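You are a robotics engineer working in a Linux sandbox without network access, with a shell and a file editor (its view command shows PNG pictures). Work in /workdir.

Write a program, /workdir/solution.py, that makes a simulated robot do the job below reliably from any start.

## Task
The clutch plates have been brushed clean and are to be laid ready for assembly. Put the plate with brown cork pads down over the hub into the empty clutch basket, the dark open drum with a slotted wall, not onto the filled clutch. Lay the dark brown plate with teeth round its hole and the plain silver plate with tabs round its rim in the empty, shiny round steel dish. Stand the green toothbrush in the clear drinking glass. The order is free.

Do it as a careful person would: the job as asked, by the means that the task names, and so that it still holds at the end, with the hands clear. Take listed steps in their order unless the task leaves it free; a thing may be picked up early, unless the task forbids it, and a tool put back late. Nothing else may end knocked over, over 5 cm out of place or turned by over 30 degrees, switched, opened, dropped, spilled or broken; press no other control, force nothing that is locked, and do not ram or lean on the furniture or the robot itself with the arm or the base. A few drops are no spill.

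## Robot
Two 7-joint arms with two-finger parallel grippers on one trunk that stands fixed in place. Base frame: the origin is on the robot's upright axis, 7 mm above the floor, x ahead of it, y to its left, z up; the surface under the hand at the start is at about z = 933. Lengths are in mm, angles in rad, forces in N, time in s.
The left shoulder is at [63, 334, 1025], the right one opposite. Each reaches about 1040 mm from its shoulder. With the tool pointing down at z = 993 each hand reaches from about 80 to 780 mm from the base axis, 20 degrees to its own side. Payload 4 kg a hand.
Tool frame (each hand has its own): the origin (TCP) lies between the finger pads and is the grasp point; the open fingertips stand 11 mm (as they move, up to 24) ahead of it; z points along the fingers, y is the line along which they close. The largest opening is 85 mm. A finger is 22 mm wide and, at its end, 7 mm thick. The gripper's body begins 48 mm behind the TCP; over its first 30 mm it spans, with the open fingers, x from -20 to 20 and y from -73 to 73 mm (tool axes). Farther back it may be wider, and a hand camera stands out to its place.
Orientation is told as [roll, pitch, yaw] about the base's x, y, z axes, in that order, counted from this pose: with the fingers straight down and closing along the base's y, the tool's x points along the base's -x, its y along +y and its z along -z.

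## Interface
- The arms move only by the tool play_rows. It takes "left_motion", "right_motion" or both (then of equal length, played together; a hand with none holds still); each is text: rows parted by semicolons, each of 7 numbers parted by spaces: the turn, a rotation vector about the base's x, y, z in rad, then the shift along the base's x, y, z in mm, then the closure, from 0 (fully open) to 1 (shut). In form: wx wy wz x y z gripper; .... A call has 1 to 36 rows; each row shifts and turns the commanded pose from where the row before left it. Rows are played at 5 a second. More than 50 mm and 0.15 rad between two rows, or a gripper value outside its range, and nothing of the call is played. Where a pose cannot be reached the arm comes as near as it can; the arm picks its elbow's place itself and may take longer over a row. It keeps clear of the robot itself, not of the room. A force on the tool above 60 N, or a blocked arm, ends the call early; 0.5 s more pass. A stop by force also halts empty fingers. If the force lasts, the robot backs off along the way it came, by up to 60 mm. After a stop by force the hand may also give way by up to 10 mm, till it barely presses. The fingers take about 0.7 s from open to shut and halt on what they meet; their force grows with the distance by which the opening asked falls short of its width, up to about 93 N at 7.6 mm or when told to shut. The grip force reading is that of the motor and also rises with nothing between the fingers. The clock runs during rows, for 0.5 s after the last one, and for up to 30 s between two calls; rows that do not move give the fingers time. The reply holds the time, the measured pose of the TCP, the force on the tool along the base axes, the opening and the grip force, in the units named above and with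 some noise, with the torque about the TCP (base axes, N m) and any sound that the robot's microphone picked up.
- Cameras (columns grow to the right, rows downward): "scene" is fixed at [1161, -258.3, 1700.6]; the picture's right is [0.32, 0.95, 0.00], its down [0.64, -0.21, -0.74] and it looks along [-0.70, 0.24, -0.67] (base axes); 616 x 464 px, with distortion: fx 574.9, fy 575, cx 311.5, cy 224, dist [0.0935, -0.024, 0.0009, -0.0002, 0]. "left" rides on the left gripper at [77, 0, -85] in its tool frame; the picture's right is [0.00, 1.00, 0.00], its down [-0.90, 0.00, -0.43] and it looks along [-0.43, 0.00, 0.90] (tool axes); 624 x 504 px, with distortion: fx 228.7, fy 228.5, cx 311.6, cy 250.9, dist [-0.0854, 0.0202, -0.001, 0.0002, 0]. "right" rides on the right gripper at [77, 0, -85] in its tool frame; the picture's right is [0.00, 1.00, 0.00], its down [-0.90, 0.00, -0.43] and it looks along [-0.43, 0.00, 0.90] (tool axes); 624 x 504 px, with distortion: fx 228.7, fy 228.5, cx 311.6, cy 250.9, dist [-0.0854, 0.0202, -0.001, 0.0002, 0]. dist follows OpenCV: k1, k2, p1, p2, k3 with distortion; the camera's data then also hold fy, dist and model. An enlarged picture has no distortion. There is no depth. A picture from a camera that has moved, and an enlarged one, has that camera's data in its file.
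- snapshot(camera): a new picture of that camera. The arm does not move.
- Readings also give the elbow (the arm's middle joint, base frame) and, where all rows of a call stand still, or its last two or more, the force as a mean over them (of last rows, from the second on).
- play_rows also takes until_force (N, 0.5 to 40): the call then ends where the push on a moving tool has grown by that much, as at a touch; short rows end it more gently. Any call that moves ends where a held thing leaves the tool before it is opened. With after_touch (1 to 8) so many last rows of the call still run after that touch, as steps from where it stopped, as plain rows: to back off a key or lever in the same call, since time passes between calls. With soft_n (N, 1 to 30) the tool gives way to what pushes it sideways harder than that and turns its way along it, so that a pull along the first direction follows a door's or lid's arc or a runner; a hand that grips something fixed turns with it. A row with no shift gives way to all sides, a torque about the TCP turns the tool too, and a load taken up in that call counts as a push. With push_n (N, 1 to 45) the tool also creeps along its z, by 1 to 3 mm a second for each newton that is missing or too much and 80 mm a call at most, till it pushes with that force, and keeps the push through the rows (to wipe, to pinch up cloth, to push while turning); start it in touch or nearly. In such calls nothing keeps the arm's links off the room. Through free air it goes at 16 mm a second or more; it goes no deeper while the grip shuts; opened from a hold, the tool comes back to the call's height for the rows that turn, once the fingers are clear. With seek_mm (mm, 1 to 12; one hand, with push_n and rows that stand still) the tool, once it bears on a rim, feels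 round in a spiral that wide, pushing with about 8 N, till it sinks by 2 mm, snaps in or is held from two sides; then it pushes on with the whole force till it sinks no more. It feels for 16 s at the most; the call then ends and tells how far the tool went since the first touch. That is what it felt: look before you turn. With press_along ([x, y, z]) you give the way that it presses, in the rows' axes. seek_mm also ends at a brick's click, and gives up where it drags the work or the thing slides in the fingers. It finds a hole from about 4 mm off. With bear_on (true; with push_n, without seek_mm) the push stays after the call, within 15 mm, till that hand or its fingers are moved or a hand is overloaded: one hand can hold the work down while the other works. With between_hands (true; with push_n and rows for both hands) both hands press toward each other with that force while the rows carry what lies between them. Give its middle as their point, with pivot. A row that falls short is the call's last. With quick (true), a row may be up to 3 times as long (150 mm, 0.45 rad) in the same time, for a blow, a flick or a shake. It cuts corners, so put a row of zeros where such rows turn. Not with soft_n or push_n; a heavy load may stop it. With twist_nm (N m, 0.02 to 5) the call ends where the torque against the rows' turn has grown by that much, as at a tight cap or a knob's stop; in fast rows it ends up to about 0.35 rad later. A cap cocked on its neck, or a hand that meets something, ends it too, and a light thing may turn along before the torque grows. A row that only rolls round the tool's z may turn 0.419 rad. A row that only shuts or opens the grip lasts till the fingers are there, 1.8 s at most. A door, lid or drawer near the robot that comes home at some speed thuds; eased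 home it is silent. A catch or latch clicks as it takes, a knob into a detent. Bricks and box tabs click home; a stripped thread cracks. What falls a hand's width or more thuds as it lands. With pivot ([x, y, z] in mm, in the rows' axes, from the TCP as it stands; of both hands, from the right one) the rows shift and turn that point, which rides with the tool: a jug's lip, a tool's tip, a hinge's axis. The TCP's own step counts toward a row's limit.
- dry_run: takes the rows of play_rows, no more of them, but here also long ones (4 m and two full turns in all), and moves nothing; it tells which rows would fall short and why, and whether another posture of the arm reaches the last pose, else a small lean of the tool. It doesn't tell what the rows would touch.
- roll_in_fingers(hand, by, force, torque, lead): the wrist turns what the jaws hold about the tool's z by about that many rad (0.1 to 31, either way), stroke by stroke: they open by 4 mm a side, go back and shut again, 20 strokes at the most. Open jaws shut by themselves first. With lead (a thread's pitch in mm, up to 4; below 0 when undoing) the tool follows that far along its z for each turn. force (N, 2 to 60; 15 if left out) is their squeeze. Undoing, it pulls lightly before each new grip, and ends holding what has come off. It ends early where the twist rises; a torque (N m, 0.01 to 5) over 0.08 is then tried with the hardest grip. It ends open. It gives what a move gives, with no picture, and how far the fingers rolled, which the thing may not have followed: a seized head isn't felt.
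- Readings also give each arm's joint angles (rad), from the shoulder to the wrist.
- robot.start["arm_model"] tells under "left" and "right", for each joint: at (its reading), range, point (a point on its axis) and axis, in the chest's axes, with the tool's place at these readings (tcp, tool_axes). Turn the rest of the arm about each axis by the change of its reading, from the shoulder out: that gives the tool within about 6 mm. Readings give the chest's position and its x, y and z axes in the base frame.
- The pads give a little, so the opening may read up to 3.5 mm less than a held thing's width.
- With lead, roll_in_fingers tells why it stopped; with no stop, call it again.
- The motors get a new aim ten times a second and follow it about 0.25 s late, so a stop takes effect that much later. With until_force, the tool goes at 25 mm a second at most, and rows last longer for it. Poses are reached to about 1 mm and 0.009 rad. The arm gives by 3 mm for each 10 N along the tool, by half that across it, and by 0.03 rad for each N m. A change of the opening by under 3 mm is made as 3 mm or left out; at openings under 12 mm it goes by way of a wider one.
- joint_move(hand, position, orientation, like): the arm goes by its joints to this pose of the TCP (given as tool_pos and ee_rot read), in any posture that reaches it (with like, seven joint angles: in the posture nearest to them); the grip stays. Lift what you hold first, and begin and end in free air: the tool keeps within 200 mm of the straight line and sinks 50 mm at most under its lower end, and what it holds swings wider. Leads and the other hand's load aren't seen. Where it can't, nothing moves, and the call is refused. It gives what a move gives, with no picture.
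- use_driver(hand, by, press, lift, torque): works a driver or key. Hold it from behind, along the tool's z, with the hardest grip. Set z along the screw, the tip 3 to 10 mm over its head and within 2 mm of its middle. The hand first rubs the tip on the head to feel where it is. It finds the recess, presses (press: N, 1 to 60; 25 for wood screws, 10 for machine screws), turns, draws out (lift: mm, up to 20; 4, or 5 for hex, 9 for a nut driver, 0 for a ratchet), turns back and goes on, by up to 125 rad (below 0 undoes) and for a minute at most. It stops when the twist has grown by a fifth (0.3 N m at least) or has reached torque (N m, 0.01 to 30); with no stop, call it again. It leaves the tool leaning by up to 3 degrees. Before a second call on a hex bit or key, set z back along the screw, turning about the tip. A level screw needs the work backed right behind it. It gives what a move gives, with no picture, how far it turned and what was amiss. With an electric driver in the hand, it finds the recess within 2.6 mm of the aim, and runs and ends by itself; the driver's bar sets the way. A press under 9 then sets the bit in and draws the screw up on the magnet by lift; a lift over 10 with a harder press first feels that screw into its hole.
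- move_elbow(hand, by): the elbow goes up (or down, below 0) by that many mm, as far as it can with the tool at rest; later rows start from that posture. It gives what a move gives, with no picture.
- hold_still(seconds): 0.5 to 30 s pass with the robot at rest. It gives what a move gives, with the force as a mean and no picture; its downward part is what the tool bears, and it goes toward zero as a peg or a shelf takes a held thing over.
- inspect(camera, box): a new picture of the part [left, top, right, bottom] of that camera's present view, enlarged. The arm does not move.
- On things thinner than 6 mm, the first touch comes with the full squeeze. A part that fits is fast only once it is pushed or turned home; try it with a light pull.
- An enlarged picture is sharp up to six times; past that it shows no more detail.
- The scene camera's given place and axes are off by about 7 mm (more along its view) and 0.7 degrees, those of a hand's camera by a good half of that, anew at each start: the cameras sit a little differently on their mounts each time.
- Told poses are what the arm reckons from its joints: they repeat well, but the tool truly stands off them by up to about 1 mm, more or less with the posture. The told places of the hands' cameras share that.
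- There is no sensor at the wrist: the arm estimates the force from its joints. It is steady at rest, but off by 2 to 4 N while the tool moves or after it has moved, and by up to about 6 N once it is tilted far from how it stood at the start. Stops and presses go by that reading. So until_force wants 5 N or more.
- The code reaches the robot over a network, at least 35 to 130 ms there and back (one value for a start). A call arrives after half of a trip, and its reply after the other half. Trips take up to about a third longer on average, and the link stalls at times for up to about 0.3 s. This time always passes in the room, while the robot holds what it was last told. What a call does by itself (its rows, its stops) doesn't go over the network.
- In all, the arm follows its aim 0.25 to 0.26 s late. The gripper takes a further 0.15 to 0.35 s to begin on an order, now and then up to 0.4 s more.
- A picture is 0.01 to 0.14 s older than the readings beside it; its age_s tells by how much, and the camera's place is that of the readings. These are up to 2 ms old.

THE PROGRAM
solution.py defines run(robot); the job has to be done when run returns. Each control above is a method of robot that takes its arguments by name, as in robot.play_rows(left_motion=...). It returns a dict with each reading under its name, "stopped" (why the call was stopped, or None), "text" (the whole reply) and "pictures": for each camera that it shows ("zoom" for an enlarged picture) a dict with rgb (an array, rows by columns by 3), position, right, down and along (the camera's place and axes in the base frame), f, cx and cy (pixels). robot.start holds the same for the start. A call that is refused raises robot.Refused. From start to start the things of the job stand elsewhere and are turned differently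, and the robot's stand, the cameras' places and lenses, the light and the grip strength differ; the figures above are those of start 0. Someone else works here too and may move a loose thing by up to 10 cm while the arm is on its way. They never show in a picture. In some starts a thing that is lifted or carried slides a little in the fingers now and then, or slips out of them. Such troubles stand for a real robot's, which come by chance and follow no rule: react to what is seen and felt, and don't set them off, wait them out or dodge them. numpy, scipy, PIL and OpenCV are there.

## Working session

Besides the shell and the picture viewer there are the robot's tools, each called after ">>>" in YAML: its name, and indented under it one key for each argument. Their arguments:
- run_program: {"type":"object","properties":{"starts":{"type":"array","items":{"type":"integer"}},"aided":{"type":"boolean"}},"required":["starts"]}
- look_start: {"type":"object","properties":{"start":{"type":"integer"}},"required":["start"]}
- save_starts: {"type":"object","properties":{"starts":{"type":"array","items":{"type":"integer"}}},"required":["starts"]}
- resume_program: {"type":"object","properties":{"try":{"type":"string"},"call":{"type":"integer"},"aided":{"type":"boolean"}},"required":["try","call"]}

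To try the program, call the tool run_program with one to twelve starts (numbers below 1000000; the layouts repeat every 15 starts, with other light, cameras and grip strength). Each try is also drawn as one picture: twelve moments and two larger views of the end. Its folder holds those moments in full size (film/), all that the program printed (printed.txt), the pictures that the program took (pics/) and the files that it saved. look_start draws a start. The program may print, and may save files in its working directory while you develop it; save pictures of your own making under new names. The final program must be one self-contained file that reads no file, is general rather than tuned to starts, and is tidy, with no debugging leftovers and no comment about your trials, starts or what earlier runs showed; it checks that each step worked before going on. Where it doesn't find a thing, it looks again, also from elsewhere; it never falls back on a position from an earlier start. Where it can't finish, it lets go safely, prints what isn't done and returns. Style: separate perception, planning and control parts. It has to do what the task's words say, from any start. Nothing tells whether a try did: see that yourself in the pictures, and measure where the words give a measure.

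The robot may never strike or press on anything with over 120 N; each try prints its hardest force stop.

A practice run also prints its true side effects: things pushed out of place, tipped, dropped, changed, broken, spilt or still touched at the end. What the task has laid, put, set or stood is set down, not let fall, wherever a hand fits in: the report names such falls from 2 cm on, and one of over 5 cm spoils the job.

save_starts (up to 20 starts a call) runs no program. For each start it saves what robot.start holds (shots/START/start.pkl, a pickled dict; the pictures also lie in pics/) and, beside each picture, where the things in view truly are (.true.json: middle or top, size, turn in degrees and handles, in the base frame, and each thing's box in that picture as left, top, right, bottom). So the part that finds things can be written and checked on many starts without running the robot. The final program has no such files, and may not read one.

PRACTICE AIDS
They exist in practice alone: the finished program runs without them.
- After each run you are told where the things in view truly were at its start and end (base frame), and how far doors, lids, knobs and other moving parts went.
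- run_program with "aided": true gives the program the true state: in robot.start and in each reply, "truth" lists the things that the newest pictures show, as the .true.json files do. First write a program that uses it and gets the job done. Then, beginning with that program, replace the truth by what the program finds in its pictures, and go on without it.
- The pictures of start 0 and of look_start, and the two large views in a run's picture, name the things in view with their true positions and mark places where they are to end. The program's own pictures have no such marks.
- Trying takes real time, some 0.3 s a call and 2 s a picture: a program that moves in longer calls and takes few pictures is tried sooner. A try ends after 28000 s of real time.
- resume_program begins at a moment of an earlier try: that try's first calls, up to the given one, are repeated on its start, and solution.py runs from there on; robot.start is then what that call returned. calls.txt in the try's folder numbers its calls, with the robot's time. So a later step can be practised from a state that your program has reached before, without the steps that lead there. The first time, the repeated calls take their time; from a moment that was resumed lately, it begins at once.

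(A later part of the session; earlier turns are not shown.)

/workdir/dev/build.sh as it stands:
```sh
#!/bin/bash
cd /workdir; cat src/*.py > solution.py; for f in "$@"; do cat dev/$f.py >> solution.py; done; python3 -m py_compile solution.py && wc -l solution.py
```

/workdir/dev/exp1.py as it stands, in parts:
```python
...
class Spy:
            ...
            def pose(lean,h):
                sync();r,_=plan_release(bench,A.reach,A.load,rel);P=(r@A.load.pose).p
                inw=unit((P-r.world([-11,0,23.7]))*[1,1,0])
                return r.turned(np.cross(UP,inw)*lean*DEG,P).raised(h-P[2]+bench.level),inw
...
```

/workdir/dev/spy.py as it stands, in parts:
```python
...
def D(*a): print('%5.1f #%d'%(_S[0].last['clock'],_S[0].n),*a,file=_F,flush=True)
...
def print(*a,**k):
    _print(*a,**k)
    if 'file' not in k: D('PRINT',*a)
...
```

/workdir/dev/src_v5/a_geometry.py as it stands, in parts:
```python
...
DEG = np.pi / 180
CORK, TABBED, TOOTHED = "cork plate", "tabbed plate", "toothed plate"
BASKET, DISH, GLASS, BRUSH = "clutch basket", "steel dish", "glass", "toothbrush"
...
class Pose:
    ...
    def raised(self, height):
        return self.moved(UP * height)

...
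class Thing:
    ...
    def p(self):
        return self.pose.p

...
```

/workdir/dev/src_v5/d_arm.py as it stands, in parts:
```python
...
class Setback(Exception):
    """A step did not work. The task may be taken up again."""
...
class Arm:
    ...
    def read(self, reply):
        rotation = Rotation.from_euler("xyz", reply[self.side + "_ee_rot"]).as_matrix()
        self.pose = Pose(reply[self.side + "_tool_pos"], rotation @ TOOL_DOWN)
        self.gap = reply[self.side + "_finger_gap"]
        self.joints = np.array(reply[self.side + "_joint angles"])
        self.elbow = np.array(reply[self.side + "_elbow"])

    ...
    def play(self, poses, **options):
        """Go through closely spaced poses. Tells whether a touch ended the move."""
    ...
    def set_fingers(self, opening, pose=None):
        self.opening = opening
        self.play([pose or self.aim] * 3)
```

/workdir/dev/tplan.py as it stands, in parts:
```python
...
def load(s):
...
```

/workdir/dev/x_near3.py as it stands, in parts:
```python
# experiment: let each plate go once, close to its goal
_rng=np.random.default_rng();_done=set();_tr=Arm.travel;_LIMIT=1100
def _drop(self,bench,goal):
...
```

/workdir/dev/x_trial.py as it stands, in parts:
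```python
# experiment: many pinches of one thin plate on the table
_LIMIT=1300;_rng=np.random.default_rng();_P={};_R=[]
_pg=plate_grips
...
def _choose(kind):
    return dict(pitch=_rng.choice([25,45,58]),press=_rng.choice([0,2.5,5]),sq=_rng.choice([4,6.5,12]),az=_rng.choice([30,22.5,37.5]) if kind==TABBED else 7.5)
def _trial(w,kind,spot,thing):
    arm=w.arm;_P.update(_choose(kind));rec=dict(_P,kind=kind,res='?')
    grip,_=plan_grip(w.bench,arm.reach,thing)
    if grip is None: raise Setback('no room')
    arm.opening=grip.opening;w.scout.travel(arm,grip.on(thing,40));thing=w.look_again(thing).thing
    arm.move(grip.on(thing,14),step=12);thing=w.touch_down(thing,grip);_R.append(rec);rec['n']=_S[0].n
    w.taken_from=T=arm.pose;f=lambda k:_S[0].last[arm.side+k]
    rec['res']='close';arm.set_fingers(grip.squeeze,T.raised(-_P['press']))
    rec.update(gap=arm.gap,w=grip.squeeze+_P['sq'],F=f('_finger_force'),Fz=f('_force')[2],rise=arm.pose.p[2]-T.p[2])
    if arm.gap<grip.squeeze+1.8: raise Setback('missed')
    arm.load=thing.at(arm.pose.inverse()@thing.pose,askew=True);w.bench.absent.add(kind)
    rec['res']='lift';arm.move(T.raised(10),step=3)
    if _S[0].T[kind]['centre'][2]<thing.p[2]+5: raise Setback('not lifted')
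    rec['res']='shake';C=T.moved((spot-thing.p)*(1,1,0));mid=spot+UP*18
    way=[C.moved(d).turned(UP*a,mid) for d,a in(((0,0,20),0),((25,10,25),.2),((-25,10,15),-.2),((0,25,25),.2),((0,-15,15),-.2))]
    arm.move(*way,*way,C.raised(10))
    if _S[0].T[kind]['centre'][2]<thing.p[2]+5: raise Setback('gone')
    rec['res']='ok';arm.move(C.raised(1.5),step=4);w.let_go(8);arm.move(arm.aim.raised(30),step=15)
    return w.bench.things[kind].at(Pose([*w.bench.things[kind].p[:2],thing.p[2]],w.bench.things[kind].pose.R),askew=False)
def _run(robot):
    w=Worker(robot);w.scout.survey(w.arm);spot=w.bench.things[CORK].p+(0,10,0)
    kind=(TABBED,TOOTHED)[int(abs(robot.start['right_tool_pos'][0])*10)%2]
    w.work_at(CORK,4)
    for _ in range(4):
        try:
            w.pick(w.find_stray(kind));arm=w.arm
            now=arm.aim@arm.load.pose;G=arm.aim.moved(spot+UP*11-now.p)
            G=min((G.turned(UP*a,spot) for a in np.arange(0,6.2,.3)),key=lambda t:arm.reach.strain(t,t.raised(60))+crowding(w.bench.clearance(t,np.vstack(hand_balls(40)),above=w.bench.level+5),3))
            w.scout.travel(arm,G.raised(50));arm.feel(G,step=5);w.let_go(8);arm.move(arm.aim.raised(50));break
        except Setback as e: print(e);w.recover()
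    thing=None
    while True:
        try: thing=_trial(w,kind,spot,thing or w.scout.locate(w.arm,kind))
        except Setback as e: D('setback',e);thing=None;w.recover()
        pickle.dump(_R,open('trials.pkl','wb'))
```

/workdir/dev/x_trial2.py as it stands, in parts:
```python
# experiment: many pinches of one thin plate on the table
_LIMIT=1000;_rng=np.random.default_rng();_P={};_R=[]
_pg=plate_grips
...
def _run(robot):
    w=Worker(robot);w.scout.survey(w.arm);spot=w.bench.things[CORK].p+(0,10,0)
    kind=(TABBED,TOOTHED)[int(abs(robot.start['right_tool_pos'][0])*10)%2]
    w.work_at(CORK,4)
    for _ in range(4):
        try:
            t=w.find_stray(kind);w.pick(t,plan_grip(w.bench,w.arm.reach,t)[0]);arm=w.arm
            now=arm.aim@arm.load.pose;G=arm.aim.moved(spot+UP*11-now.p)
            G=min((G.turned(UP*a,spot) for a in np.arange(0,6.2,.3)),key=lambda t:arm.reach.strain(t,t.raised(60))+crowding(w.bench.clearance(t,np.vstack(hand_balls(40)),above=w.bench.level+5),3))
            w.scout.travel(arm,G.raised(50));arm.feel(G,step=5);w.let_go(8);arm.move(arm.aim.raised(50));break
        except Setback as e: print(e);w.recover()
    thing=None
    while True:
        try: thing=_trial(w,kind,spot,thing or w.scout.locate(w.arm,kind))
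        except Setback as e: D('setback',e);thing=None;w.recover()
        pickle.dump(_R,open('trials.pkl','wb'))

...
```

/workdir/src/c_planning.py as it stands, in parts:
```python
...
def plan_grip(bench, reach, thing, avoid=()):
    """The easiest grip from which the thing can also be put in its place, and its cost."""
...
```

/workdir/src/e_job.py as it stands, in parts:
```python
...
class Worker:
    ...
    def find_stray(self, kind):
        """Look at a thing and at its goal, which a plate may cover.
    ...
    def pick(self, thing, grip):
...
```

>>> run_program:
  starts: [118,110,113]
  aided: true

```text
start 118: the program ran to its end; ended at 1001 s after 847 calls; force stops 0; side effects: none; picture: runs/035_start118/film.png
truly, at the start (base frame, mm): cork-lined clutch plate middle [741.0, 270.0, 938.0], turned 135.0 degrees; clutch basket top [535.0, 121.0, 939.0], turned -87.0 degrees; toothed clutch plate middle [474.0, -82.0, 982.0], turned -87.0 degrees; steel parts dish middle [696.0, 88.0, 957.0], turned -87.0 degrees; tabbed clutch plate middle [467.0, 289.0, 987.0], turned -87.0 degrees; green toothbrush middle [355.0, 227.0, 944.0], turned -100.0 degrees; tumbler middle [514.0, -385.0, 982.0], turned 88.0 degrees; wood offcut middle [474.0, -82.0, 959.0], turned 3.0 degrees; wood offcut middle [497.0, 299.0, 961.0], turned -87.0 degrees; empty clutch basket middle [535.0, 121.0, 962.0], turned -87.0 degrees
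truly, at the end (base frame, mm): cork-lined clutch plate middle [535.0, 121.0, 941.0], turned 93.0 degrees; clutch basket top [535.0, 121.0, 939.0], turned -87.0 degrees; toothed clutch plate middle [760.0, 263.0, 937.0], turned -21.0 degrees; steel parts dish middle [696.0, 88.0, 957.0], turned -87.0 degrees; tabbed clutch plate middle [467.0, 289.0, 987.0], turned -87.0 degrees; green toothbrush middle [355.0, 227.0, 944.0], turned -100.0 degrees; tumbler middle [514.0, -385.0, 982.0], turned 88.0 degrees; wood offcut middle [497.0, 299.0, 961.0], turned -87.0 degrees; empty clutch basket middle [535.0, 121.0, 962.0], turned -87.0 degrees; carburettor body middle [939.0, 348.0, 966.0], turned -109.0 degrees; idle screw of the near carburettor middle [970.0, 335.0, 991.0], turned to 0.0 degrees (shut 0.0, open 720.0); assembled clutch middle [963.0, 70.0, 963.0], turned -75.0 degrees; gear cluster middle [1026.0, 195.0, 980.0], turned -87.0 degrees; red rag middle [752.0, -88.0, 954.0], its own corners [[615.0, -57.0, 950.0], [695.0, -184.0, 950.0], [872.0, -161.0, 950.0], [762.0, 11.0, 948.0]], 54% lying open; carburettor body middle [1063.0, 348.0, 966.0], turned -87.0 degrees; hardwood board middle [731.0, -119.0, 943.0], turned -87.0 degrees
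truly, parts that move: idle screw of the near carburettor turns from 0 (shut) to 720 (open) degrees: 0 at the start, 0 to 0 on the way, 0 at the end
cork plate: stopped in row 4 (left hand): the held thing left the tool
TIME LIMIT

start 110: the program ran to its end; ended at 1001 s after 771 calls; force stops 0; side effects: none; picture: runs/035_start110/film.png
truly, at the start (base frame, mm): cork-lined clutch plate middle [735.0, 219.0, 949.0], turned 22.0 degrees; clutch basket top [518.0, 54.0, 950.0], turned -96.0 degrees; toothed clutch plate middle [426.0, -137.0, 993.0], turned -96.0 degrees; steel parts dish middle [673.0, -4.0, 969.0], turned -96.0 degrees; tabbed clutch plate middle [478.0, 231.0, 998.0], turned -96.0 degrees; green toothbrush middle [324.0, 85.0, 955.0], turned -77.0 degrees; tumbler middle [332.0, -348.0, 994.0], turned 134.0 degrees; wood offcut middle [426.0, -137.0, 970.0], turned -6.0 degrees; wood offcut middle [508.0, 236.0, 973.0], turned -96.0 degrees; empty clutch basket middle [518.0, 54.0, 973.0], turned -96.0 degrees; hardwood board middle [674.0, -214.0, 954.0], turned -96.0 degrees; red rag middle [700.0, -187.0, 965.0], its own corners [[569.0, -135.0, 961.0], [628.0, -272.0, 961.0], [807.0, -278.0, 959.0], [726.0, -91.0, 955.0]], 54% lying open
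truly, at the end (base frame, mm): cork-lined clutch plate middle [517.0, 54.0, 952.0], turned -98.0 degrees; clutch basket top [517.0, 54.0, 950.0], turned -96.0 degrees; toothed clutch plate middle [426.0, -137.0, 993.0], turned -96.0 degrees; steel parts dish middle [673.0, -4.0, 969.0], turned -96.0 degrees; tabbed clutch plate middle [740.0, 231.0, 948.0], turned -17.0 degrees; green toothbrush middle [324.0, 85.0, 955.0], turned -77.0 degrees; tumbler middle [332.0, -348.0, 994.0], turned 134.0 degrees; carburettor body middle [953.0, 215.0, 978.0], turned -118.0 degrees; wood offcut middle [508.0, 236.0, 973.0], turned -96.0 degrees; empty clutch basket middle [517.0, 54.0, 973.0], turned -96.0 degrees; gear cluster middle [1015.0, 49.0, 992.0], turned -96.0 degrees; oiling brush middle [463.0, -609.0, 955.0], turned 84.0 degrees; assembled clutch middle [933.0, -64.0, 974.0], turned -84.0 degrees; carburettor body middle [1082.0, 411.0, 978.0], turned -94.0 degrees; steel wash tray middle [569.0, -611.0, 985.0], turned -96.0 degrees; red rag middle [700.0, -187.0, 965.0], its own corners [[569.0, -135.0, 961.0], [628.0, -272.0, 961.0], [807.0, -278.0, 959.0], [726.0, -91.0, 955.0]], 54% lying open
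TIME LIMIT

start 113: the program ran to its end; ended at 1001 s after 864 calls; force stops 0; side effects: none; picture: runs/035_start113/film.png
truly, at the start (base frame, mm): cork-lined clutch plate middle [764.0, 306.0, 939.0], turned -127.0 degrees; clutch basket top [549.0, 148.0, 941.0], turned -88.0 degrees; toothed clutch plate middle [486.0, -55.0, 983.0], turned -88.0 degrees; steel parts dish middle [710.0, 114.0, 959.0], turned -88.0 degrees; tabbed clutch plate middle [483.0, 317.0, 988.0], turned -88.0 degrees; green toothbrush middle [416.0, 104.0, 945.0], turned 123.0 degrees; tumbler middle [460.0, -360.0, 984.0], turned -53.0 degrees; wood offcut middle [486.0, -55.0, 960.0], turned 2.0 degrees; wood offcut middle [512.0, 327.0, 963.0], turned -88.0 degrees; empty clutch basket middle [549.0, 148.0, 963.0], turned -88.0 degrees
truly, at the end (base frame, mm): cork-lined clutch plate middle [549.0, 149.0, 942.0], turned 92.0 degrees; clutch basket top [549.0, 148.0, 941.0], turned -88.0 degrees; toothed clutch plate middle [775.0, 304.0, 938.0], turned -77.0 degrees; steel parts dish middle [710.0, 114.0, 959.0], turned -88.0 degrees; tabbed clutch plate middle [483.0, 317.0, 988.0], turned -88.0 degrees; green toothbrush middle [416.0, 104.0, 945.0], turned 123.0 degrees; tumbler middle [460.0, -360.0, 984.0], turned -53.0 degrees; assembled clutch middle [977.0, 93.0, 964.0], turned -76.0 degrees; gear cluster middle [1041.0, 218.0, 982.0], turned -88.0 degrees; red rag middle [764.0, -63.0, 955.0], its own corners [[627.0, -31.0, 951.0], [706.0, -158.0, 951.0], [884.0, -137.0, 951.0], [775.0, 36.0, 949.0]], 54% lying open; carburettor body middle [955.0, 372.0, 968.0], turned -110.0 degrees; hardwood board middle [743.0, -94.0, 944.0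], turned -88.0 degrees; carburettor body middle [1079.0, 370.0, 968.0], turned -88.0 degrees; empty clutch basket middle [549.0, 148.0, 963.0], turned -88.0 degrees; white carrier bag middle [732.0, -257.0, 949.0]
truly, parts that move: idle screw of the near carburettor turns from 0 (shut) to 720 (open) degrees: 0 at the start, 0 to 0 on the way, 0 at the end; phone side key slides from 0 (shut) to 1 (open) mm: -0 at the start, -0 to -0 on the way, -0 at the end
cork plate: stopped in row 8 (left hand): the held thing left the tool
TIME LIMIT
```

```bash
cd /workdir && cat > dev/trials2.py <<'EOF'
import pickle,glob,sys
for f in sorted(glob.glob(f'runs/{sys.argv[1]}_*/trials.pkl')):
    r=pickle.load(open(f,'rb'));print(f,r[0]['kind'])
    for key in sorted({(x['mode'],x['pitch']) for x in r}):
        print(' ',key,' '.join('%s(p%.0f s%.0f d%.1f F%.0f)'%(x['res'][:2].upper() if x['res']=='ok' else x['res'][:2],x['press'],x['sq'],x.get('gap',0)-x.get('ask',0),x.get('F',0)) for x in sorted(r,key=lambda x:(x['sq'],x['press'])) if (x['mode'],x['pitch'])==key))
EOF
python3 dev/trials2.py 035
```

```text
runs/035_start110/trials.pkl tabbed plate
  ('pinch', 57) OK(p0 s6 d6.5 F49) OK(p0 s6 d6.6 F42) OK(p0 s6 d6.6 F42) OK(p0 s6 d6.6 F42) OK(p0 s6 d6.5 F42) OK(p2 s6 d6.5 F42) OK(p2 s6 d6.6 F42) OK(p2 s6 d6.6 F42) OK(p2 s6 d6.5 F43)
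  ('pinch', 63) OK(p0 s6 d6.9 F44) OK(p0 s6 d6.6 F44) OK(p0 s6 d6.5 F44) OK(p0 s6 d6.4 F44) OK(p2 s6 d6.3 F43) OK(p2 s6 d6.6 F44) OK(p2 s6 d6.3 F43) OK(p2 s6 d6.5 F44) OK(p2 s6 d6.7 F44) OK(p2 s6 d6.8 F44)
  ('spread', 25) li(p0 s2 d0.5 F0) li(p0 s2 d-0.1 F0) li(p0 s2 d0.3 F0) li(p0 s2 d0.6 F0) li(p0 s2 d-0.4 F0) li(p2 s2 d0.5 F0) li(p0 s4 d0.3 F0) li(p0 s4 d-0.4 F0) li(p2 s8 d0.2 F0)
  ('spread', 50) li(p0 s2 d0.4 F0) li(p2 s2 d-0.2 F0) li(p2 s2 d0.1 F0) li(p2 s2 d0.1 F0) li(p2 s2 d0.3 F0) li(p0 s4 d-0.1 F0) li(p2 s4 d-0.2 F0) li(p2 s4 d-0.2 F0) li(p0 s8 d0.1 F0)
runs/035_start113/trials.pkl toothed plate
  ('pinch', 57) cl(p0 s6 d0.2 F0) cl(p0 s6 d0.2 F0) cl(p0 s6 d-0.2 F0)
  ('pinch', 63) li(p0 s6 d3.4 F21) li(p0 s6 d10.4 F50) cl(p0 s6 d0.3 F0) li(p2 s6 d6.2 F27) sh(p2 s6 d5.9 F26) cl(p2 s6 d-0.1 F0) cl(p2 s6 d0.0 F0)
  ('spread', 25) li(p0 s2 d0.3 F0) li(p0 s4 d0.7 F0) li(p0 s4 d0.1 F0) li(p0 s4 d-0.6 F0) li(p2 s4 d0.3 F0) li(p2 s4 d-0.1 F0) li(p0 s8 d-0.3 F0)
  ('spread', 50) li(p0 s2 d0.3 F0) li(p0 s2 d-0.0 F0) li(p0 s4 d0.1 F0) li(p0 s4 d-0.2 F0) li(p2 s4 d-0.2 F0)
runs/035_start118/trials.pkl toothed plate
  ('pinch', 57) cl(p0 s6 d0.0 F0) cl(p0 s6 d0.0 F0) sh(p2 s6 d5.4 F34) OK(p2 s6 d5.7 F31) cl(p2 s6 d-2.7 F0) sh(p2 s6 d5.2 F32) sh(p2 s6 d5.0 F35)
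  ('pinch', 63) sh(p0 s6 d9.3 F44) OK(p0 s6 d9.4 F44) sh(p0 s6 d9.4 F52) OK(p2 s6 d9.2 F43) sh(p2 s6 d9.2 F52)
  ('spread', 25) li(p0 s4 d0.3 F0) li(p2 s4 d-0.1 F0) li(p2 s4 d-0.5 F0) li(p0 s8 d0.1 F0)
  ('spread', 50) li(p0 s2 d-0.0 F0) li(p2 s2 d0.2 F0) li(p2 s2 d0.4 F0) li(p0 s4 d0.4 F0) li(p0 s4 d0.0 F0) li(p2 s4 d-0.2 F0)
```

```bash
cd /workdir && cat dev/slips.py; for d in runs/0[12]*; do if [ -f $d/printed.txt ] && ! grep -q "experiment" $d/solution.py; then echo "$(basename $d) $(grep -c . $d/printed.txt) $(grep -E 'left the tool|not in the fingers|sit right|missed' $d/printed.txt | awk '{print substr($1,1,6) (($0~/missed/)?"M":"")}' | tr '\n' ' ') $(tail -1 $d/printed.txt | cut -c1-40)"; fi; done | tail -70
```

```text
import glob,re,sys,numpy as np
for f in sorted(glob.glob('runs/%s*/debug.txt'%sys.argv[1])):
    L=open(f).read().splitlines()
    for i,l in enumerate(L):
        if 'PRINT' in l and 'left the tool' in l:
            k=l.split('PRINT ')[1][:6];P=lambda s:np.array(re.search(r'(-?\d+),(-?\d+),(-?\d+) t',s).groups(),int)
            a=[q for q in L[:i] if ' touch ' in q or ' drawn ' in q][-1];b=[q for q in L[i:] if 'recognis' in q and k in q and 'sup' in q][:1]
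            print(f[5:-10],k,'deep' if 'drawn' in a else 'pinch',re.search(r'row \d+',l)[0],P(a),'->',b and (P(b[0])-P(a),b[0].split()[-1]))
010_start0 14 SETBAC   => [480, -319, 1025] y-82 t53 h 92.0 [4
011_start1 22  Not done: the toothbrush is not in the g
011_start12 25 toothe toothe toothe  Not done: the toothbrush is not in the g
011_start2 33 tabbed toothe toothb  Not done: the toothbrush is not in the g
011_start4 33 toothe toothe toothe toothe toothe toothb toothe toothe toothe toothe toothe toothb toothb toothb Not  Not done: the toothbrush is not in the g
011_start5 7 toothe toothe toothe cork cork  Done.
011_start7 23 tabbed toothb  Not done: the toothbrush is not in the g
012_start12 48  SystemError: time limit
012_start2 7 toothb  Not done: the toothbrush is not in the g
012_start4 39 tabbed  SystemError: time limit
012_start5 43 cork cork  SystemError: time limit
012_start7 6  Not done: the toothbrush is not in the g
013_start10 1  Done.
013_start13 7 tabbed tabbed  TIME LIMIT
013_start2 7 tabbed cork  Not done: the toothbrush is not in the g
013_start6 5  Not done: the toothbrush is not in the g
013_start8 7  TIME LIMIT
013_start9 4  TIME LIMIT
014_start13 7 197.3  198.2 [508.8, 389.3, 1023.3] 16.8 0.0 [-
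015_start0 2  Done.
015_start1 1  Done.
015_start11 1  Done.
015_start13 3 toothb  Done.
015_start14 2 toothe  Done.
015_start2 3 tabbed  Done.
015_start3 1  Done.
015_start6 2  Done.
015_start8 3 cork  Done.
015_start9 2  Done.
017_start8 1  [([486.0, -55.0, 983.0], -88.0)]
020_start20 2  Done.
020_start21 3  Done.
020_start22 1  Done.
020_start23 16 toothe toothe toothb  Not done: the toothbrush is not in the g
020_start24 14  Not done: the toothbrush is not in the g
021_start21 2  Done.
021_start23 1  Done.
021_start24 4  Done.
022_start21 7  [('left hand out of reach, approached as
023_start21 20  KeyError: 'left'
024_start21 15  rest 323.6 [-0.69, 0.01, 0.28, 1.26, -0.
025_start21 14  rest 457.0 [-0.64, 0.0, 0.33, 1.3, -0.0,
027_start31 1  Done.
027_start32 1  Done.
027_start34 1  Done.
027_start36 1  Done.
027_start37 1  Done.
027_start38 1  Done.
027_start39 1  Done.
027_start40 1  Done.
027_start41 1  Done.
027_start42 4 toothe toothe  Done.
028_start105 3 toothe  Done.
028_start106 1  Done.
028_start107 1  Done.
028_start108 5 toothe cork  Done.
028_start109 1  Done.
028_start110 1  Done.
028_start111 2  Done.
028_start113 1  Done.
028_start114 3  Done.
028_start116 1  Done.
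028_start118 16 tabbed tabbed tabbed cork cork tabbed tabbed  Not done: the tabbed plate is not in the
028_start119 4 tabbed tabbed cork  Done.
029_start118 2 cork  Done.
```

```bash
cd /workdir && python3 - <<'EOF'
s=open('/workdir/dev/x_trial.py').read()
i=s.index("    return dict(pitch=");j=s.index("def _trial")
s=s[:i]+"""    return dict(mode='soft',pitch=_rng.choice([30,45,57]),press=_rng.choice([0,1.5]),sq=0,want=_rng.choice([2,6]),az=30 if kind==TABBED else 7.5)
"""+s[j:]
s=s.replace("""    rec['res']='close';arm.set_fingers(grip.squeeze,T.raised(-_P['press']))
""","""    rec['res']='close';rec['series']=[]
    for over in np.arange(4.4 if kind==TOOTHED else 1.6,-3,-.4):
        arm.opening=grip.squeeze+over+3.5;arm.play([T.raised(-_P['press'])]*2)
        arm.set_fingers(grip.squeeze+over);rec['series'].append((over,arm.gap-arm.opening,f('_finger_force')))
        if f('_finger_force')>_P['want']: break
    else: raise Setback('missed')
""")
s=s.replace("    if arm.gap<grip.squeeze+1.8: raise Setback('missed')\n","")
s=s.replace("w.pick(w.find_stray(kind));","t=w.find_stray(kind);w.pick(t,plan_grip(w.bench,w.arm.reach,t)[0]);")
s=s.replace("_LIMIT=1300","_LIMIT=1000")
s=s.replace("kind=(TABBED,TOOTHED)[int(abs(robot.start['right_tool_pos'][0])*10)%2]","kind=TABBED if w.bench.things[DISH].p[0]>800 else TOOTHED")
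open('/workdir/dev/x_trial3.py','w').write(s)
EOF
cat > dev/trials3.py <<'EOF'
import pickle,glob,sys
for f in sorted(glob.glob(f'runs/{sys.argv[1]}_*/trials.pkl')):
    r=pickle.load(open(f,'rb'));print(f,r[0]['kind'])
    for x in sorted(r,key=lambda x:(x['pitch'],x['press'])):
        print(' ',x['pitch'],'p%.1f'%x['press'],x['res'],' '.join('%.1f:%.1f/F%.1f'%s for s in x['series'][-3:]))
EOF
dev/build.sh spy x_trial3
```

```text
2083 solution.py
```

>>> run_program:
  starts: [113,47]
  aided: true

```text
start 113: the program ran to its end; ended at 1000 s after 779 calls; force stops 0; side effects: none; picture: runs/036_start113/film.png
truly, at the start (base frame, mm): cork-lined clutch plate middle [764.0, 306.0, 939.0], turned -127.0 degrees; clutch basket top [549.0, 148.0, 941.0], turned -88.0 degrees; toothed clutch plate middle [486.0, -55.0, 983.0], turned -88.0 degrees; steel parts dish middle [710.0, 114.0, 959.0], turned -88.0 degrees; tabbed clutch plate middle [483.0, 317.0, 988.0], turned -88.0 degrees; green toothbrush middle [416.0, 104.0, 945.0], turned 123.0 degrees; tumbler middle [460.0, -360.0, 984.0], turned -53.0 degrees; wood offcut middle [486.0, -55.0, 960.0], turned 2.0 degrees; wood offcut middle [512.0, 327.0, 963.0], turned -88.0 degrees; empty clutch basket middle [549.0, 148.0, 963.0], turned -88.0 degrees
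truly, at the end (base frame, mm): cork-lined clutch plate middle [550.0, 148.0, 942.0], turned 93.0 degrees; clutch basket top [549.0, 148.0, 941.0], turned -88.0 degrees; toothed clutch plate middle [778.0, 342.0, 938.0], turned -70.0 degrees; steel parts dish middle [710.0, 114.0, 959.0], turned -88.0 degrees; tabbed clutch plate middle [483.0, 317.0, 988.0], turned -88.0 degrees; green toothbrush middle [416.0, 104.0, 945.0], turned 123.0 degrees; tumbler middle [460.0, -360.0, 984.0], turned -53.0 degrees; carburettor body middle [955.0, 372.0, 968.0], turned -110.0 degrees; wood offcut middle [512.0, 327.0, 963.0], turned -88.0 degrees; carburettor body middle [1079.0, 370.0, 968.0], turned -88.0 degrees; gear cluster middle [1041.0, 218.0, 982.0], turned -88.0 degrees; empty clutch basket middle [549.0, 148.0, 963.0], turned -88.0 degrees; carburettor body middle [1054.0, 585.0, 968.0], turned -86.0 degrees; assembled clutch middle [977.0, 93.0, 964.0], turned -76.0 degrees; red rag middle [764.0, -63.0, 955.0], its own corners [[627.0, -31.0, 951.0], [706.0, -158.0, 951.0], [884.0, -137.0, 951.0], [775.0, 36.0, 949.0]], 54% lying open
truly, parts that move: idle screw of the near carburettor turns from 0 (shut) to 720 (open) degrees: 0 at the start, 0 to 0 on the way, 0 at the end
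cork plate: stopped in row 5 (left hand): the held thing left the tool
TIME LIMIT

start 47: the program ran to its end; ended at 1000 s after 717 calls; force stops 0; side effects: none; picture: runs/036_start47/film.png
truly, at the start (base frame, mm): cork-lined clutch plate middle [821.0, 206.0, 944.0], turned -98.0 degrees; clutch basket top [707.0, 42.0, 945.0], turned -92.0 degrees; toothed clutch plate middle [631.0, -156.0, 988.0], turned -92.0 degrees; steel parts dish middle [865.0, -3.0, 963.0], turned -92.0 degrees; tabbed clutch plate middle [651.0, 214.0, 993.0], turned -92.0 degrees; green toothbrush middle [582.0, 164.0, 950.0], turned -91.0 degrees; tumbler middle [478.0, -359.0, 988.0], turned 82.0 degrees; wood offcut middle [631.0, -156.0, 965.0], turned -2.0 degrees
truly, at the end (base frame, mm): cork-lined clutch plate middle [705.0, 40.0, 947.0], turned -92.0 degrees; clutch basket top [706.0, 41.0, 945.0], turned -92.0 degrees; toothed clutch plate middle [631.0, -156.0, 988.0], turned -92.0 degrees; steel parts dish middle [865.0, -3.0, 963.0], turned -92.0 degrees; tabbed clutch plate middle [822.0, 225.0, 943.0], turned 22.0 degrees; green toothbrush middle [582.0, 164.0, 950.0], turned -91.0 degrees; tumbler middle [478.0, -359.0, 988.0], turned 82.0 degrees; wood offcut middle [681.0, 222.0, 967.0], turned -92.0 degrees; empty clutch basket middle [706.0, 41.0, 969.0], turned -92.0 degrees; carburettor body middle [1126.0, 239.0, 972.0], turned -114.0 degrees; assembled clutch middle [1130.0, -40.0, 969.0], turned -80.0 degrees; red rag middle [908.0, -183.0, 960.0], its own corners [[773.0, -142.0, 956.0], [844.0, -274.0, 956.0], [1023.0, -264.0, 955.0], [925.0, -84.0, 955.0]], 54% lying open
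TIME LIMIT
```

```bash
cd /workdir && python3 dev/trials3.py 036
```

```text
runs/036_start113/trials.pkl toothed plate
  30 p0.0 lift -0.8:0.2/F1.8 -1.2:0.9/F0.5 -1.6:1.0/F6.4
  30 p0.0 lift -0.4:0.0/F0.0 -0.8:0.4/F0.1 -1.2:0.5/F3.0
  30 p0.0 close -1.2:0.8/F0.9 -1.6:0.9/F3.3 -2.0:1.3/F4.4
  30 p1.5 close -2.0:-0.3/F0.0 -2.4:-1.6/F0.1 -2.8:0.5/F1.8
  30 p1.5 close -2.0:0.2/F0.7 -2.4:0.0/F1.1 -2.8:0.0/F0.1
  30 p1.5 close -2.0:-0.1/F1.2 -2.4:0.6/F1.0 -2.8:0.0/F0.1
  30 p1.5 lift -2.0:0.2/F0.7 -2.4:0.0/F0.8 -2.8:0.7/F2.5
  30 p1.5 close -2.0:0.6/F1.8 -2.4:0.3/F1.1 -2.8:-2.0/F0.1
  45 p0.0 lift -0.8:0.2/F0.0 -1.2:0.6/F0.0 -1.6:1.0/F3.6
  45 p1.5 lift -2.0:1.4/F3.8 -2.4:-2.0/F0.7 -2.8:2.2/F16.0
  57 p1.5 lift -0.4:0.0/F0.1 -0.8:0.4/F0.0 -1.2:0.5/F2.9
  57 p1.5 close -1.2:0.5/F0.3 -1.6:0.9/F4.3 -2.0:1.3/F4.7
runs/036_start47/trials.pkl tabbed plate
  30 p0.0 shake 0.0:-0.3/F3.1 -0.4:0.1/F5.6 -0.8:0.5/F7.3
  30 p0.0 lift -0.4:0.1/F1.3 -0.8:0.5/F4.1 -1.2:0.9/F6.3
  30 p0.0 lift 0.8:-1.2/F0.2 0.4:-0.8/F0.4 0.0:-0.4/F3.9
  30 p0.0 lift 0.4:-0.8/F0.1 0.0:-0.4/F0.9 -0.4:0.0/F4.7
  30 p0.0 shake -0.4:0.1/F3.0 -0.8:0.5/F5.9 -1.2:0.9/F7.4
  30 p0.0 lift 0.4:-0.7/F1.2 0.0:-0.3/F0.5 -0.4:0.1/F4.1
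  30 p0.0 close -0.4:0.0/F1.9 -0.8:0.4/F1.0 -1.2:0.8/F4.7
  30 p0.0 shake -0.4:0.0/F2.0 -0.8:0.4/F5.5 -1.2:0.8/F6.4
  30 p1.5 shake 0.0:-0.3/F1.1 -0.4:0.1/F4.2 -0.8:0.5/F6.8
  30 p1.5 close 1.2:-0.6/F0.0 0.8:-1.1/F0.6 0.4:-0.7/F0.7
  30 p1.5 lift 0.0:-0.4/F1.0 -0.4:0.0/F0.9 -0.8:0.4/F3.4
  30 p1.5 lift 0.8:0.1/F0.2 0.4:-0.3/F0.8 0.0:-0.4/F3.9
  30 p1.5 lift 1.2:-0.7/F0.4 0.8:-0.3/F0.2 0.4:-0.8/F2.5
  30 p1.5 shake 0.0:-0.3/F3.8 -0.4:0.1/F5.6 -0.8:0.5/F7.9
  30 p1.5 shake 0.4:-0.2/F0.9 0.0:-0.3/F3.3 -0.4:0.1/F6.8
  45 p0.0 ok -0.4:0.1/F1.1 -0.8:0.5/F5.6 -1.2:0.9/F12.6
  45 p0.0 shake 0.0:-0.4/F0.0 -0.4:0.0/F0.1 -0.8:0.4/F4.7
  45 p0.0 shake 0.0:-0.3/F0.6 -0.4:0.1/F0.1 -0.8:0.5/F5.1
  45 p1.5 ok 0.0:-0.3/F0.1 -0.4:0.1/F0.1 -0.8:0.5/F3.2
```

```bash
cd /workdir && ls runs/*/trials.pkl; python3 - <<'EOF'
import pickle,glob
for f in sorted(glob.glob('runs/03[01]*/trials.pkl')):
    r=pickle.load(open(f,'rb'))
    if not r: continue
    print(f,r[0]['kind'])
    for p in sorted({x['pitch'] for x in r}):
        if p>30: print('  ',p,' | '.join('p%.1f '%q+' '.join(x['res'][:2]+'%.0f'%x['sq'] for x in r if x['pitch']==p and x['press']==q) for q in (0,2.5,5)))
EOF
for d in runs/029* runs/030*; do echo $d $(grep -E "PRINT" $d/debug.txt | grep -E "toothed plate:" | awk '{print ($0~/missed/)?"M":($0~/left the/)?"L":"?"}' | tr '\n' ' ') $(tail -1 $d/printed.txt | cut -c1-50); done
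```

```text
runs/031_start106/trials.pkl
runs/031_start107/trials.pkl
runs/031_start109/trials.pkl
runs/031_start110/trials.pkl
runs/031_start113/trials.pkl
runs/031_start118/trials.pkl
runs/035_start110/trials.pkl
runs/035_start113/trials.pkl
runs/035_start118/trials.pkl
runs/036_start113/trials.pkl
runs/036_start47/trials.pkl
runs/031_start106/trials.pkl tabbed plate
   45 p0.0 sh6 cl12 cl12 | p2.5 cl12 sh12 cl6 ok6 cl12 cl6 li6 ok6 li4 li12 cl12 li4 | p5.0 cl12 ok4 sh6 cl6 cl12 sh6 li12 sh6
   58 p0.0 ok12 cl12 sh6 | p2.5 ok4 sh12 | p5.0 sh12 cl12
runs/031_start107/trials.pkl tabbed plate
   45 p0.0 sh6 sh4 li12 ok4 | p2.5 ok6 sh12 sh4 sh6 sh12 sh12 sh6 | p5.0 ok12 sh6 sh6
   58 p0.0  | p2.5 sh6 | p5.0 
runs/031_start109/trials.pkl toothed plate
   45 p0.0 cl6 li6 ok12 ok4 | p2.5 li12 ok12 ok4 ok12 ok6 ok6 ok12 ok12 | p5.0 ok12 ok6 ok6 ok4 ok12
   58 p0.0 ok4 ok6 ok6 ok12 ok6 ok4 ok4 ok12 ok12 ok4 ok4 ok12 | p2.5 ok12 ok6 ok4 ok12 | p5.0 ok4 ok6 ok4
runs/031_start110/trials.pkl tabbed plate
   45 p0.0 ok4 ok4 ok4 ok4 ok12 ok6 li4 | p2.5 ok12 ok4 ok4 | p5.0 ok12 ok6 ok12 ok6 ok4 ok6 ok12 ok12 ok12
   58 p0.0 ok12 ok6 ok4 ok12 ok12 ok12 | p2.5 ok4 ok4 ok4 ok12 | p5.0 ok12 ok12 ok6 ok12 ok12 ok12 ok12 ok6
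runs/031_start113/trials.pkl toothed plate
   45 p0.0 sh4 cl12 cl6 cl12 cl12 cl4 sh12 | p2.5 sh4 cl6 ok6 ok6 cl4 cl4 cl12 | p5.0 li4 cl12 cl12 cl6 cl6 cl12 ok12 sh12 sh12
   58 p0.0 sh4 li6 | p2.5 ok12 sh6 ok12 | p5.0 li6 sh4 sh4 sh4 sh12 sh12 ok6
runs/031_start118/trials.pkl toothed plate
   45 p0.0 sh6 cl6 cl12 sh12 sh4 ok12 cl12 | p2.5 ok4 sh12 ok12 sh12 sh6 | p5.0 sh6 sh12 li12
   58 p0.0 sh12 li12 cl12 sh4 ok6 ok4 sh6 | p2.5 sh6 li12 sh4 | p5.0 ok6 sh6 sh6 ok6 ok4 sh4 ok4 ok12 sh4
runs/029_start118 Done.
runs/030_start106 M M M Done.
runs/030_start107 Done.
runs/030_start109 Done.
runs/030_start110 L Done.
runs/030_start113 M L M Done.
runs/030_start118 L L Done.
```

```bash
cd /workdir && python3 - <<'EOF'
s=open('/workdir/dev/x_trial.py').read()
i=s.index("    return dict(pitch=");j=s.index("def _trial")
s=s[:i]+"""    far=_S[1].bench.things[DISH].p[0]>800
    return dict(mode='pinch',pitch=_rng.choice([45,51] if far else [57,62]),press=(0,4)[len(_R)%2],sq=_rng.choice([2.5,6.5]),az=30 if kind==TABBED else _rng.choice([0,7.5]))
"""+s[j:]
s=s.replace("if arm.gap<grip.squeeze+1.8:","if f('_finger_force')<8:")
s=s.replace("    rec['res']='shake';","    rec['res']='still';arm.play([arm.aim.raised(.3*(i%2)) for i in range(25)])\n    rec['res']='shake';")
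s=s.replace("w.pick(w.find_stray(kind));","t=w.find_stray(kind);w.pick(t,plan_grip(w.bench,w.arm.reach,t)[0]);")
s=s.replace("_LIMIT=1300","_LIMIT=1100")
s=s.replace("D('setback',e);","D('setback',e);_R and _R[-1].setdefault('why',str(e));")
s=s.replace("rec['n']=_S[0].n","rec['n']=_S[0].n;rec['yaw']=arm.pose.yaw/DEG;rec['roll']=arm.pose.R[2,1]*1000")
s=s.replace("kind=(TABBED,TOOTHED)[int(abs(robot.start['right_tool_pos'][0])*10)%2]","kind=TABBED if w.bench.things[DISH].p[0]>800 else TOOTHED")
open('/workdir/dev/x_trial4.py','w').write(s)
EOF
cat > dev/trials4.py <<'EOF'
import pickle,glob,sys,re,numpy as np
for f in sorted(glob.glob(f'runs/{sys.argv[1]}_*/trials.pkl')):
    r=pickle.load(open(f,'rb'));print(f,r[0]['kind'],'Fz',np.mean([x['Fz'] for x in r if x['press'] and 'Fz' in x]).round())
    for key in sorted({(x['pitch'],x['press']) for x in r}):
        print(' ',*key,' '.join('%s%s(s%.0f a%d F%.0f y%d r%.0f)'%(x['res'][:2].upper() if x['res']=='ok' else x['res'][:2],''.join(re.findall(r'row (\d+)',x.get('why',''))),x['sq'],x['az'],x.get('F',0),x['yaw'],x['roll']) for x in sorted(r,key=lambda x:(x['sq'],x['az'])) if (x['pitch'],x['press'])==key))
EOF
dev/build.sh spy x_trial4
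```

```text
2081 solution.py
```

>>> run_program:
  starts: [113,47,106,118]
  aided: true

```text
start 113: the program ran to its end; ended at 1100 s after 725 calls; force stops 0; side effects: none; picture: runs/037_start113/film.png
truly, at the start (base frame, mm): cork-lined clutch plate middle [764.0, 306.0, 939.0], turned -127.0 degrees; clutch basket top [549.0, 148.0, 941.0], turned -88.0 degrees; toothed clutch plate middle [486.0, -55.0, 983.0], turned -88.0 degrees; steel parts dish middle [710.0, 114.0, 959.0], turned -88.0 degrees; tabbed clutch plate middle [483.0, 317.0, 988.0], turned -88.0 degrees; green toothbrush middle [416.0, 104.0, 945.0], turned 123.0 degrees; tumbler middle [460.0, -360.0, 984.0], turned -53.0 degrees; wood offcut middle [486.0, -55.0, 960.0], turned 2.0 degrees; wood offcut middle [512.0, 327.0, 963.0], turned -88.0 degrees; empty clutch basket middle [549.0, 148.0, 963.0], turned -88.0 degrees
truly, at the end (base frame, mm): cork-lined clutch plate middle [549.0, 148.0, 942.0], turned 92.0 degrees; clutch basket top [548.0, 148.0, 941.0], turned -88.0 degrees; toothed clutch plate middle [779.0, 345.0, 938.0], turned -51.0 degrees; steel parts dish middle [710.0, 114.0, 959.0], turned -88.0 degrees; tabbed clutch plate middle [483.0, 317.0, 988.0], turned -88.0 degrees; green toothbrush middle [416.0, 104.0, 945.0], turned 123.0 degrees; tumbler middle [460.0, -360.0, 984.0], turned -53.0 degrees; carburettor body middle [955.0, 372.0, 968.0], turned -110.0 degrees; gear cluster middle [1041.0, 218.0, 982.0], turned -88.0 degrees; assembled clutch middle [977.0, 93.0, 964.0], turned -76.0 degrees; carburettor body middle [1079.0, 370.0, 968.0], turned -88.0 degrees; wood offcut middle [512.0, 327.0, 963.0], turned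 -88.0 degrees; empty clutch basket middle [548.0, 148.0, 963.0], turned -88.0 degrees; carburettor body middle [1054.0, 585.0, 968.0], turned -86.0 degrees; red rag middle [764.0, -63.0, 955.0], its own corners [[627.0, -31.0, 951.0], [706.0, -158.0, 951.0], [884.0, -137.0, 951.0], [775.0, 36.0, 949.0]], 54% lying open; hardwood board middle [743.0, -94.0, 944.0], turned -88.0 degrees
truly, parts that move: idle screw of the near carburettor turns from 0 (shut) to 720 (open) degrees: 0 at the start, 0 to 0 on the way, 0 at the end
stopped in row 19 (left hand): the held thing left the tool
TIME LIMIT

start 47: the program ran to its end; ended at 1101 s after 867 calls; force stops 0; side effects: none; picture: runs/037_start47/film.png
truly, at the start (base frame, mm): cork-lined clutch plate middle [821.0, 206.0, 944.0], turned -98.0 degrees; clutch basket top [707.0, 42.0, 945.0], turned -92.0 degrees; toothed clutch plate middle [631.0, -156.0, 988.0], turned -92.0 degrees; steel parts dish middle [865.0, -3.0, 963.0], turned -92.0 degrees; tabbed clutch plate middle [651.0, 214.0, 993.0], turned -92.0 degrees; green toothbrush middle [582.0, 164.0, 950.0], turned -91.0 degrees; tumbler middle [478.0, -359.0, 988.0], turned 82.0 degrees; wood offcut middle [631.0, -156.0, 965.0], turned -2.0 degrees
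truly, at the end (base frame, mm): cork-lined clutch plate middle [707.0, 43.0, 947.0], turned -92.0 degrees; clutch basket top [707.0, 42.0, 945.0], turned -92.0 degrees; toothed clutch plate middle [631.0, -156.0, 988.0], turned -92.0 degrees; steel parts dish middle [865.0, -3.0, 963.0], turned -92.0 degrees; tabbed clutch plate middle [851.0, 193.0, 943.0], turned 24.0 degrees; green toothbrush middle [582.0, 164.0, 950.0], turned -91.0 degrees; tumbler middle [478.0, -359.0, 988.0], turned 82.0 degrees; wood offcut middle [681.0, 222.0, 967.0], turned -92.0 degrees; empty clutch basket middle [707.0, 42.0, 969.0], turned -92.0 degrees; carburettor body middle [1126.0, 239.0, 972.0], turned -114.0 degrees; assembled clutch middle [1130.0, -40.0, 969.0], turned -80.0 degrees; red rag middle [908.0, -183.0, 960.0], its own corners [[773.0, -142.0, 956.0], [844.0, -274.0, 956.0], [1023.0, -264.0, 955.0], [925.0, -84.0, 955.0]], 54% lying open
TIME LIMIT

start 106: the program ran to its end; ended at 1101 s after 779 calls; force stops 0; side effects: none; picture: runs/037_start106/film.png
truly, at the start (base frame, mm): cork-lined clutch plate middle [704.0, 329.0, 944.0], turned 168.0 degrees; clutch basket top [580.0, 99.0, 945.0], turned -89.0 degrees; toothed clutch plate middle [514.0, -103.0, 988.0], turned -89.0 degrees; steel parts dish middle [741.0, 62.0, 963.0], turned -89.0 degrees; tabbed clutch plate middle [517.0, 269.0, 993.0], turned -89.0 degrees; green toothbrush middle [357.0, 147.0, 950.0], turned -115.0 degrees; tumbler middle [454.0, -457.0, 988.0], turned -118.0 degrees; wood offcut middle [514.0, -103.0, 965.0], turned 1.0 degrees; empty clutch basket middle [580.0, 99.0, 967.0], turned -89.0 degrees
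truly, at the end (base frame, mm): cork-lined clutch plate middle [580.0, 99.0, 947.0], turned 32.0 degrees; clutch basket top [580.0, 99.0, 945.0], turned -89.0 degrees; toothed clutch plate middle [668.0, 371.0, 943.0], turned -47.0 degrees; steel parts dish middle [741.0, 62.0, 963.0], turned -89.0 degrees; tabbed clutch plate middle [517.0, 269.0, 993.0], turned -89.0 degrees; green toothbrush middle [357.0, 147.0, 950.0], turned -115.0 degrees; tumbler middle [454.0, -457.0, 988.0], turned -118.0 degrees; wood offcut middle [546.0, 278.0, 967.0], turned -89.0 degrees; empty clutch basket middle [580.0, 99.0, 967.0], turned -89.0 degrees; carburettor body middle [990.0, 316.0, 972.0], turned -111.0 degrees; idle screw of the near carburettor middle [1020.0, 302.0, 997.0], turned to 0.0 degrees (shut 0.0, open 720.0); assembled clutch middle [1007.0, 37.0, 969.0], turned -77.0 degrees
truly, parts that move: idle screw of the near carburettor turns from 0 (shut) to 720 (open) degrees: 0 at the start, 0 to 0 on the way, 0 at the end
TIME LIMIT

start 118: the program ran to its end; ended at 1100 s after 776 calls; force stops 0; side effects: none; picture: runs/037_start118/film.png
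truly, at the start (base frame, mm): cork-lined clutch plate middle [741.0, 270.0, 938.0], turned 135.0 degrees; clutch basket top [535.0, 121.0, 939.0], turned -87.0 degrees; toothed clutch plate middle [474.0, -82.0, 982.0], turned -87.0 degrees; steel parts dish middle [696.0, 88.0, 957.0], turned -87.0 degrees; tabbed clutch plate middle [467.0, 289.0, 987.0], turned -87.0 degrees; green toothbrush middle [355.0, 227.0, 944.0], turned -100.0 degrees; tumbler middle [514.0, -385.0, 982.0], turned 88.0 degrees; wood offcut middle [474.0, -82.0, 959.0], turned 3.0 degrees; wood offcut middle [497.0, 299.0, 961.0], turned -87.0 degrees; empty clutch basket middle [535.0, 121.0, 962.0], turned -87.0 degrees
truly, at the end (base frame, mm): cork-lined clutch plate middle [535.0, 121.0, 941.0], turned 93.0 degrees; clutch basket top [536.0, 121.0, 939.0], turned -87.0 degrees; toothed clutch plate middle [773.0, 289.0, 937.0], turned -70.0 degrees; steel parts dish middle [696.0, 88.0, 957.0], turned -87.0 degrees; tabbed clutch plate middle [467.0, 289.0, 987.0], turned -87.0 degrees; green toothbrush middle [355.0, 227.0, 944.0], turned -100.0 degrees; tumbler middle [514.0, -385.0, 982.0], turned 88.0 degrees; carburettor body middle [939.0, 348.0, 966.0], turned -109.0 degrees; wood offcut middle [497.0, 299.0, 961.0], turned -87.0 degrees; idle screw of the near carburettor middle [970.0, 335.0, 991.0], turned to 0.0 degrees (shut 0.0, open 720.0); empty clutch basket middle [536.0, 121.0, 962.0], turned -87.0 degrees; gear cluster middle [1026.0, 195.0, 980.0], turned -87.0 degrees; assembled clutch middle [963.0, 70.0, 963.0], turned -75.0 degrees; carburettor body middle [1063.0, 348.0, 966.0], turned -87.0 degrees; red rag middle [752.0, -88.0, 954.0], its own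 corners [[615.0, -57.0, 950.0], [695.0, -184.0, 950.0], [872.0, -161.0, 950.0], [762.0, 11.0, 948.0]], 54% lying open; carburettor body middle [1036.0, 563.0, 966.0], turned -85.0 degrees
truly, parts that move: idle screw of the near carburettor turns from 0 (shut) to 720 (open) degrees: 0 at the start, 0 to 0 on the way, 0 at the end
stopped in row 6 (left hand): the held thing left the tool
the fingers missed the toothed plate
the fingers missed the toothed plate
stopped in row 4 (left hand): the held thing left the tool
TIME LIMIT
```

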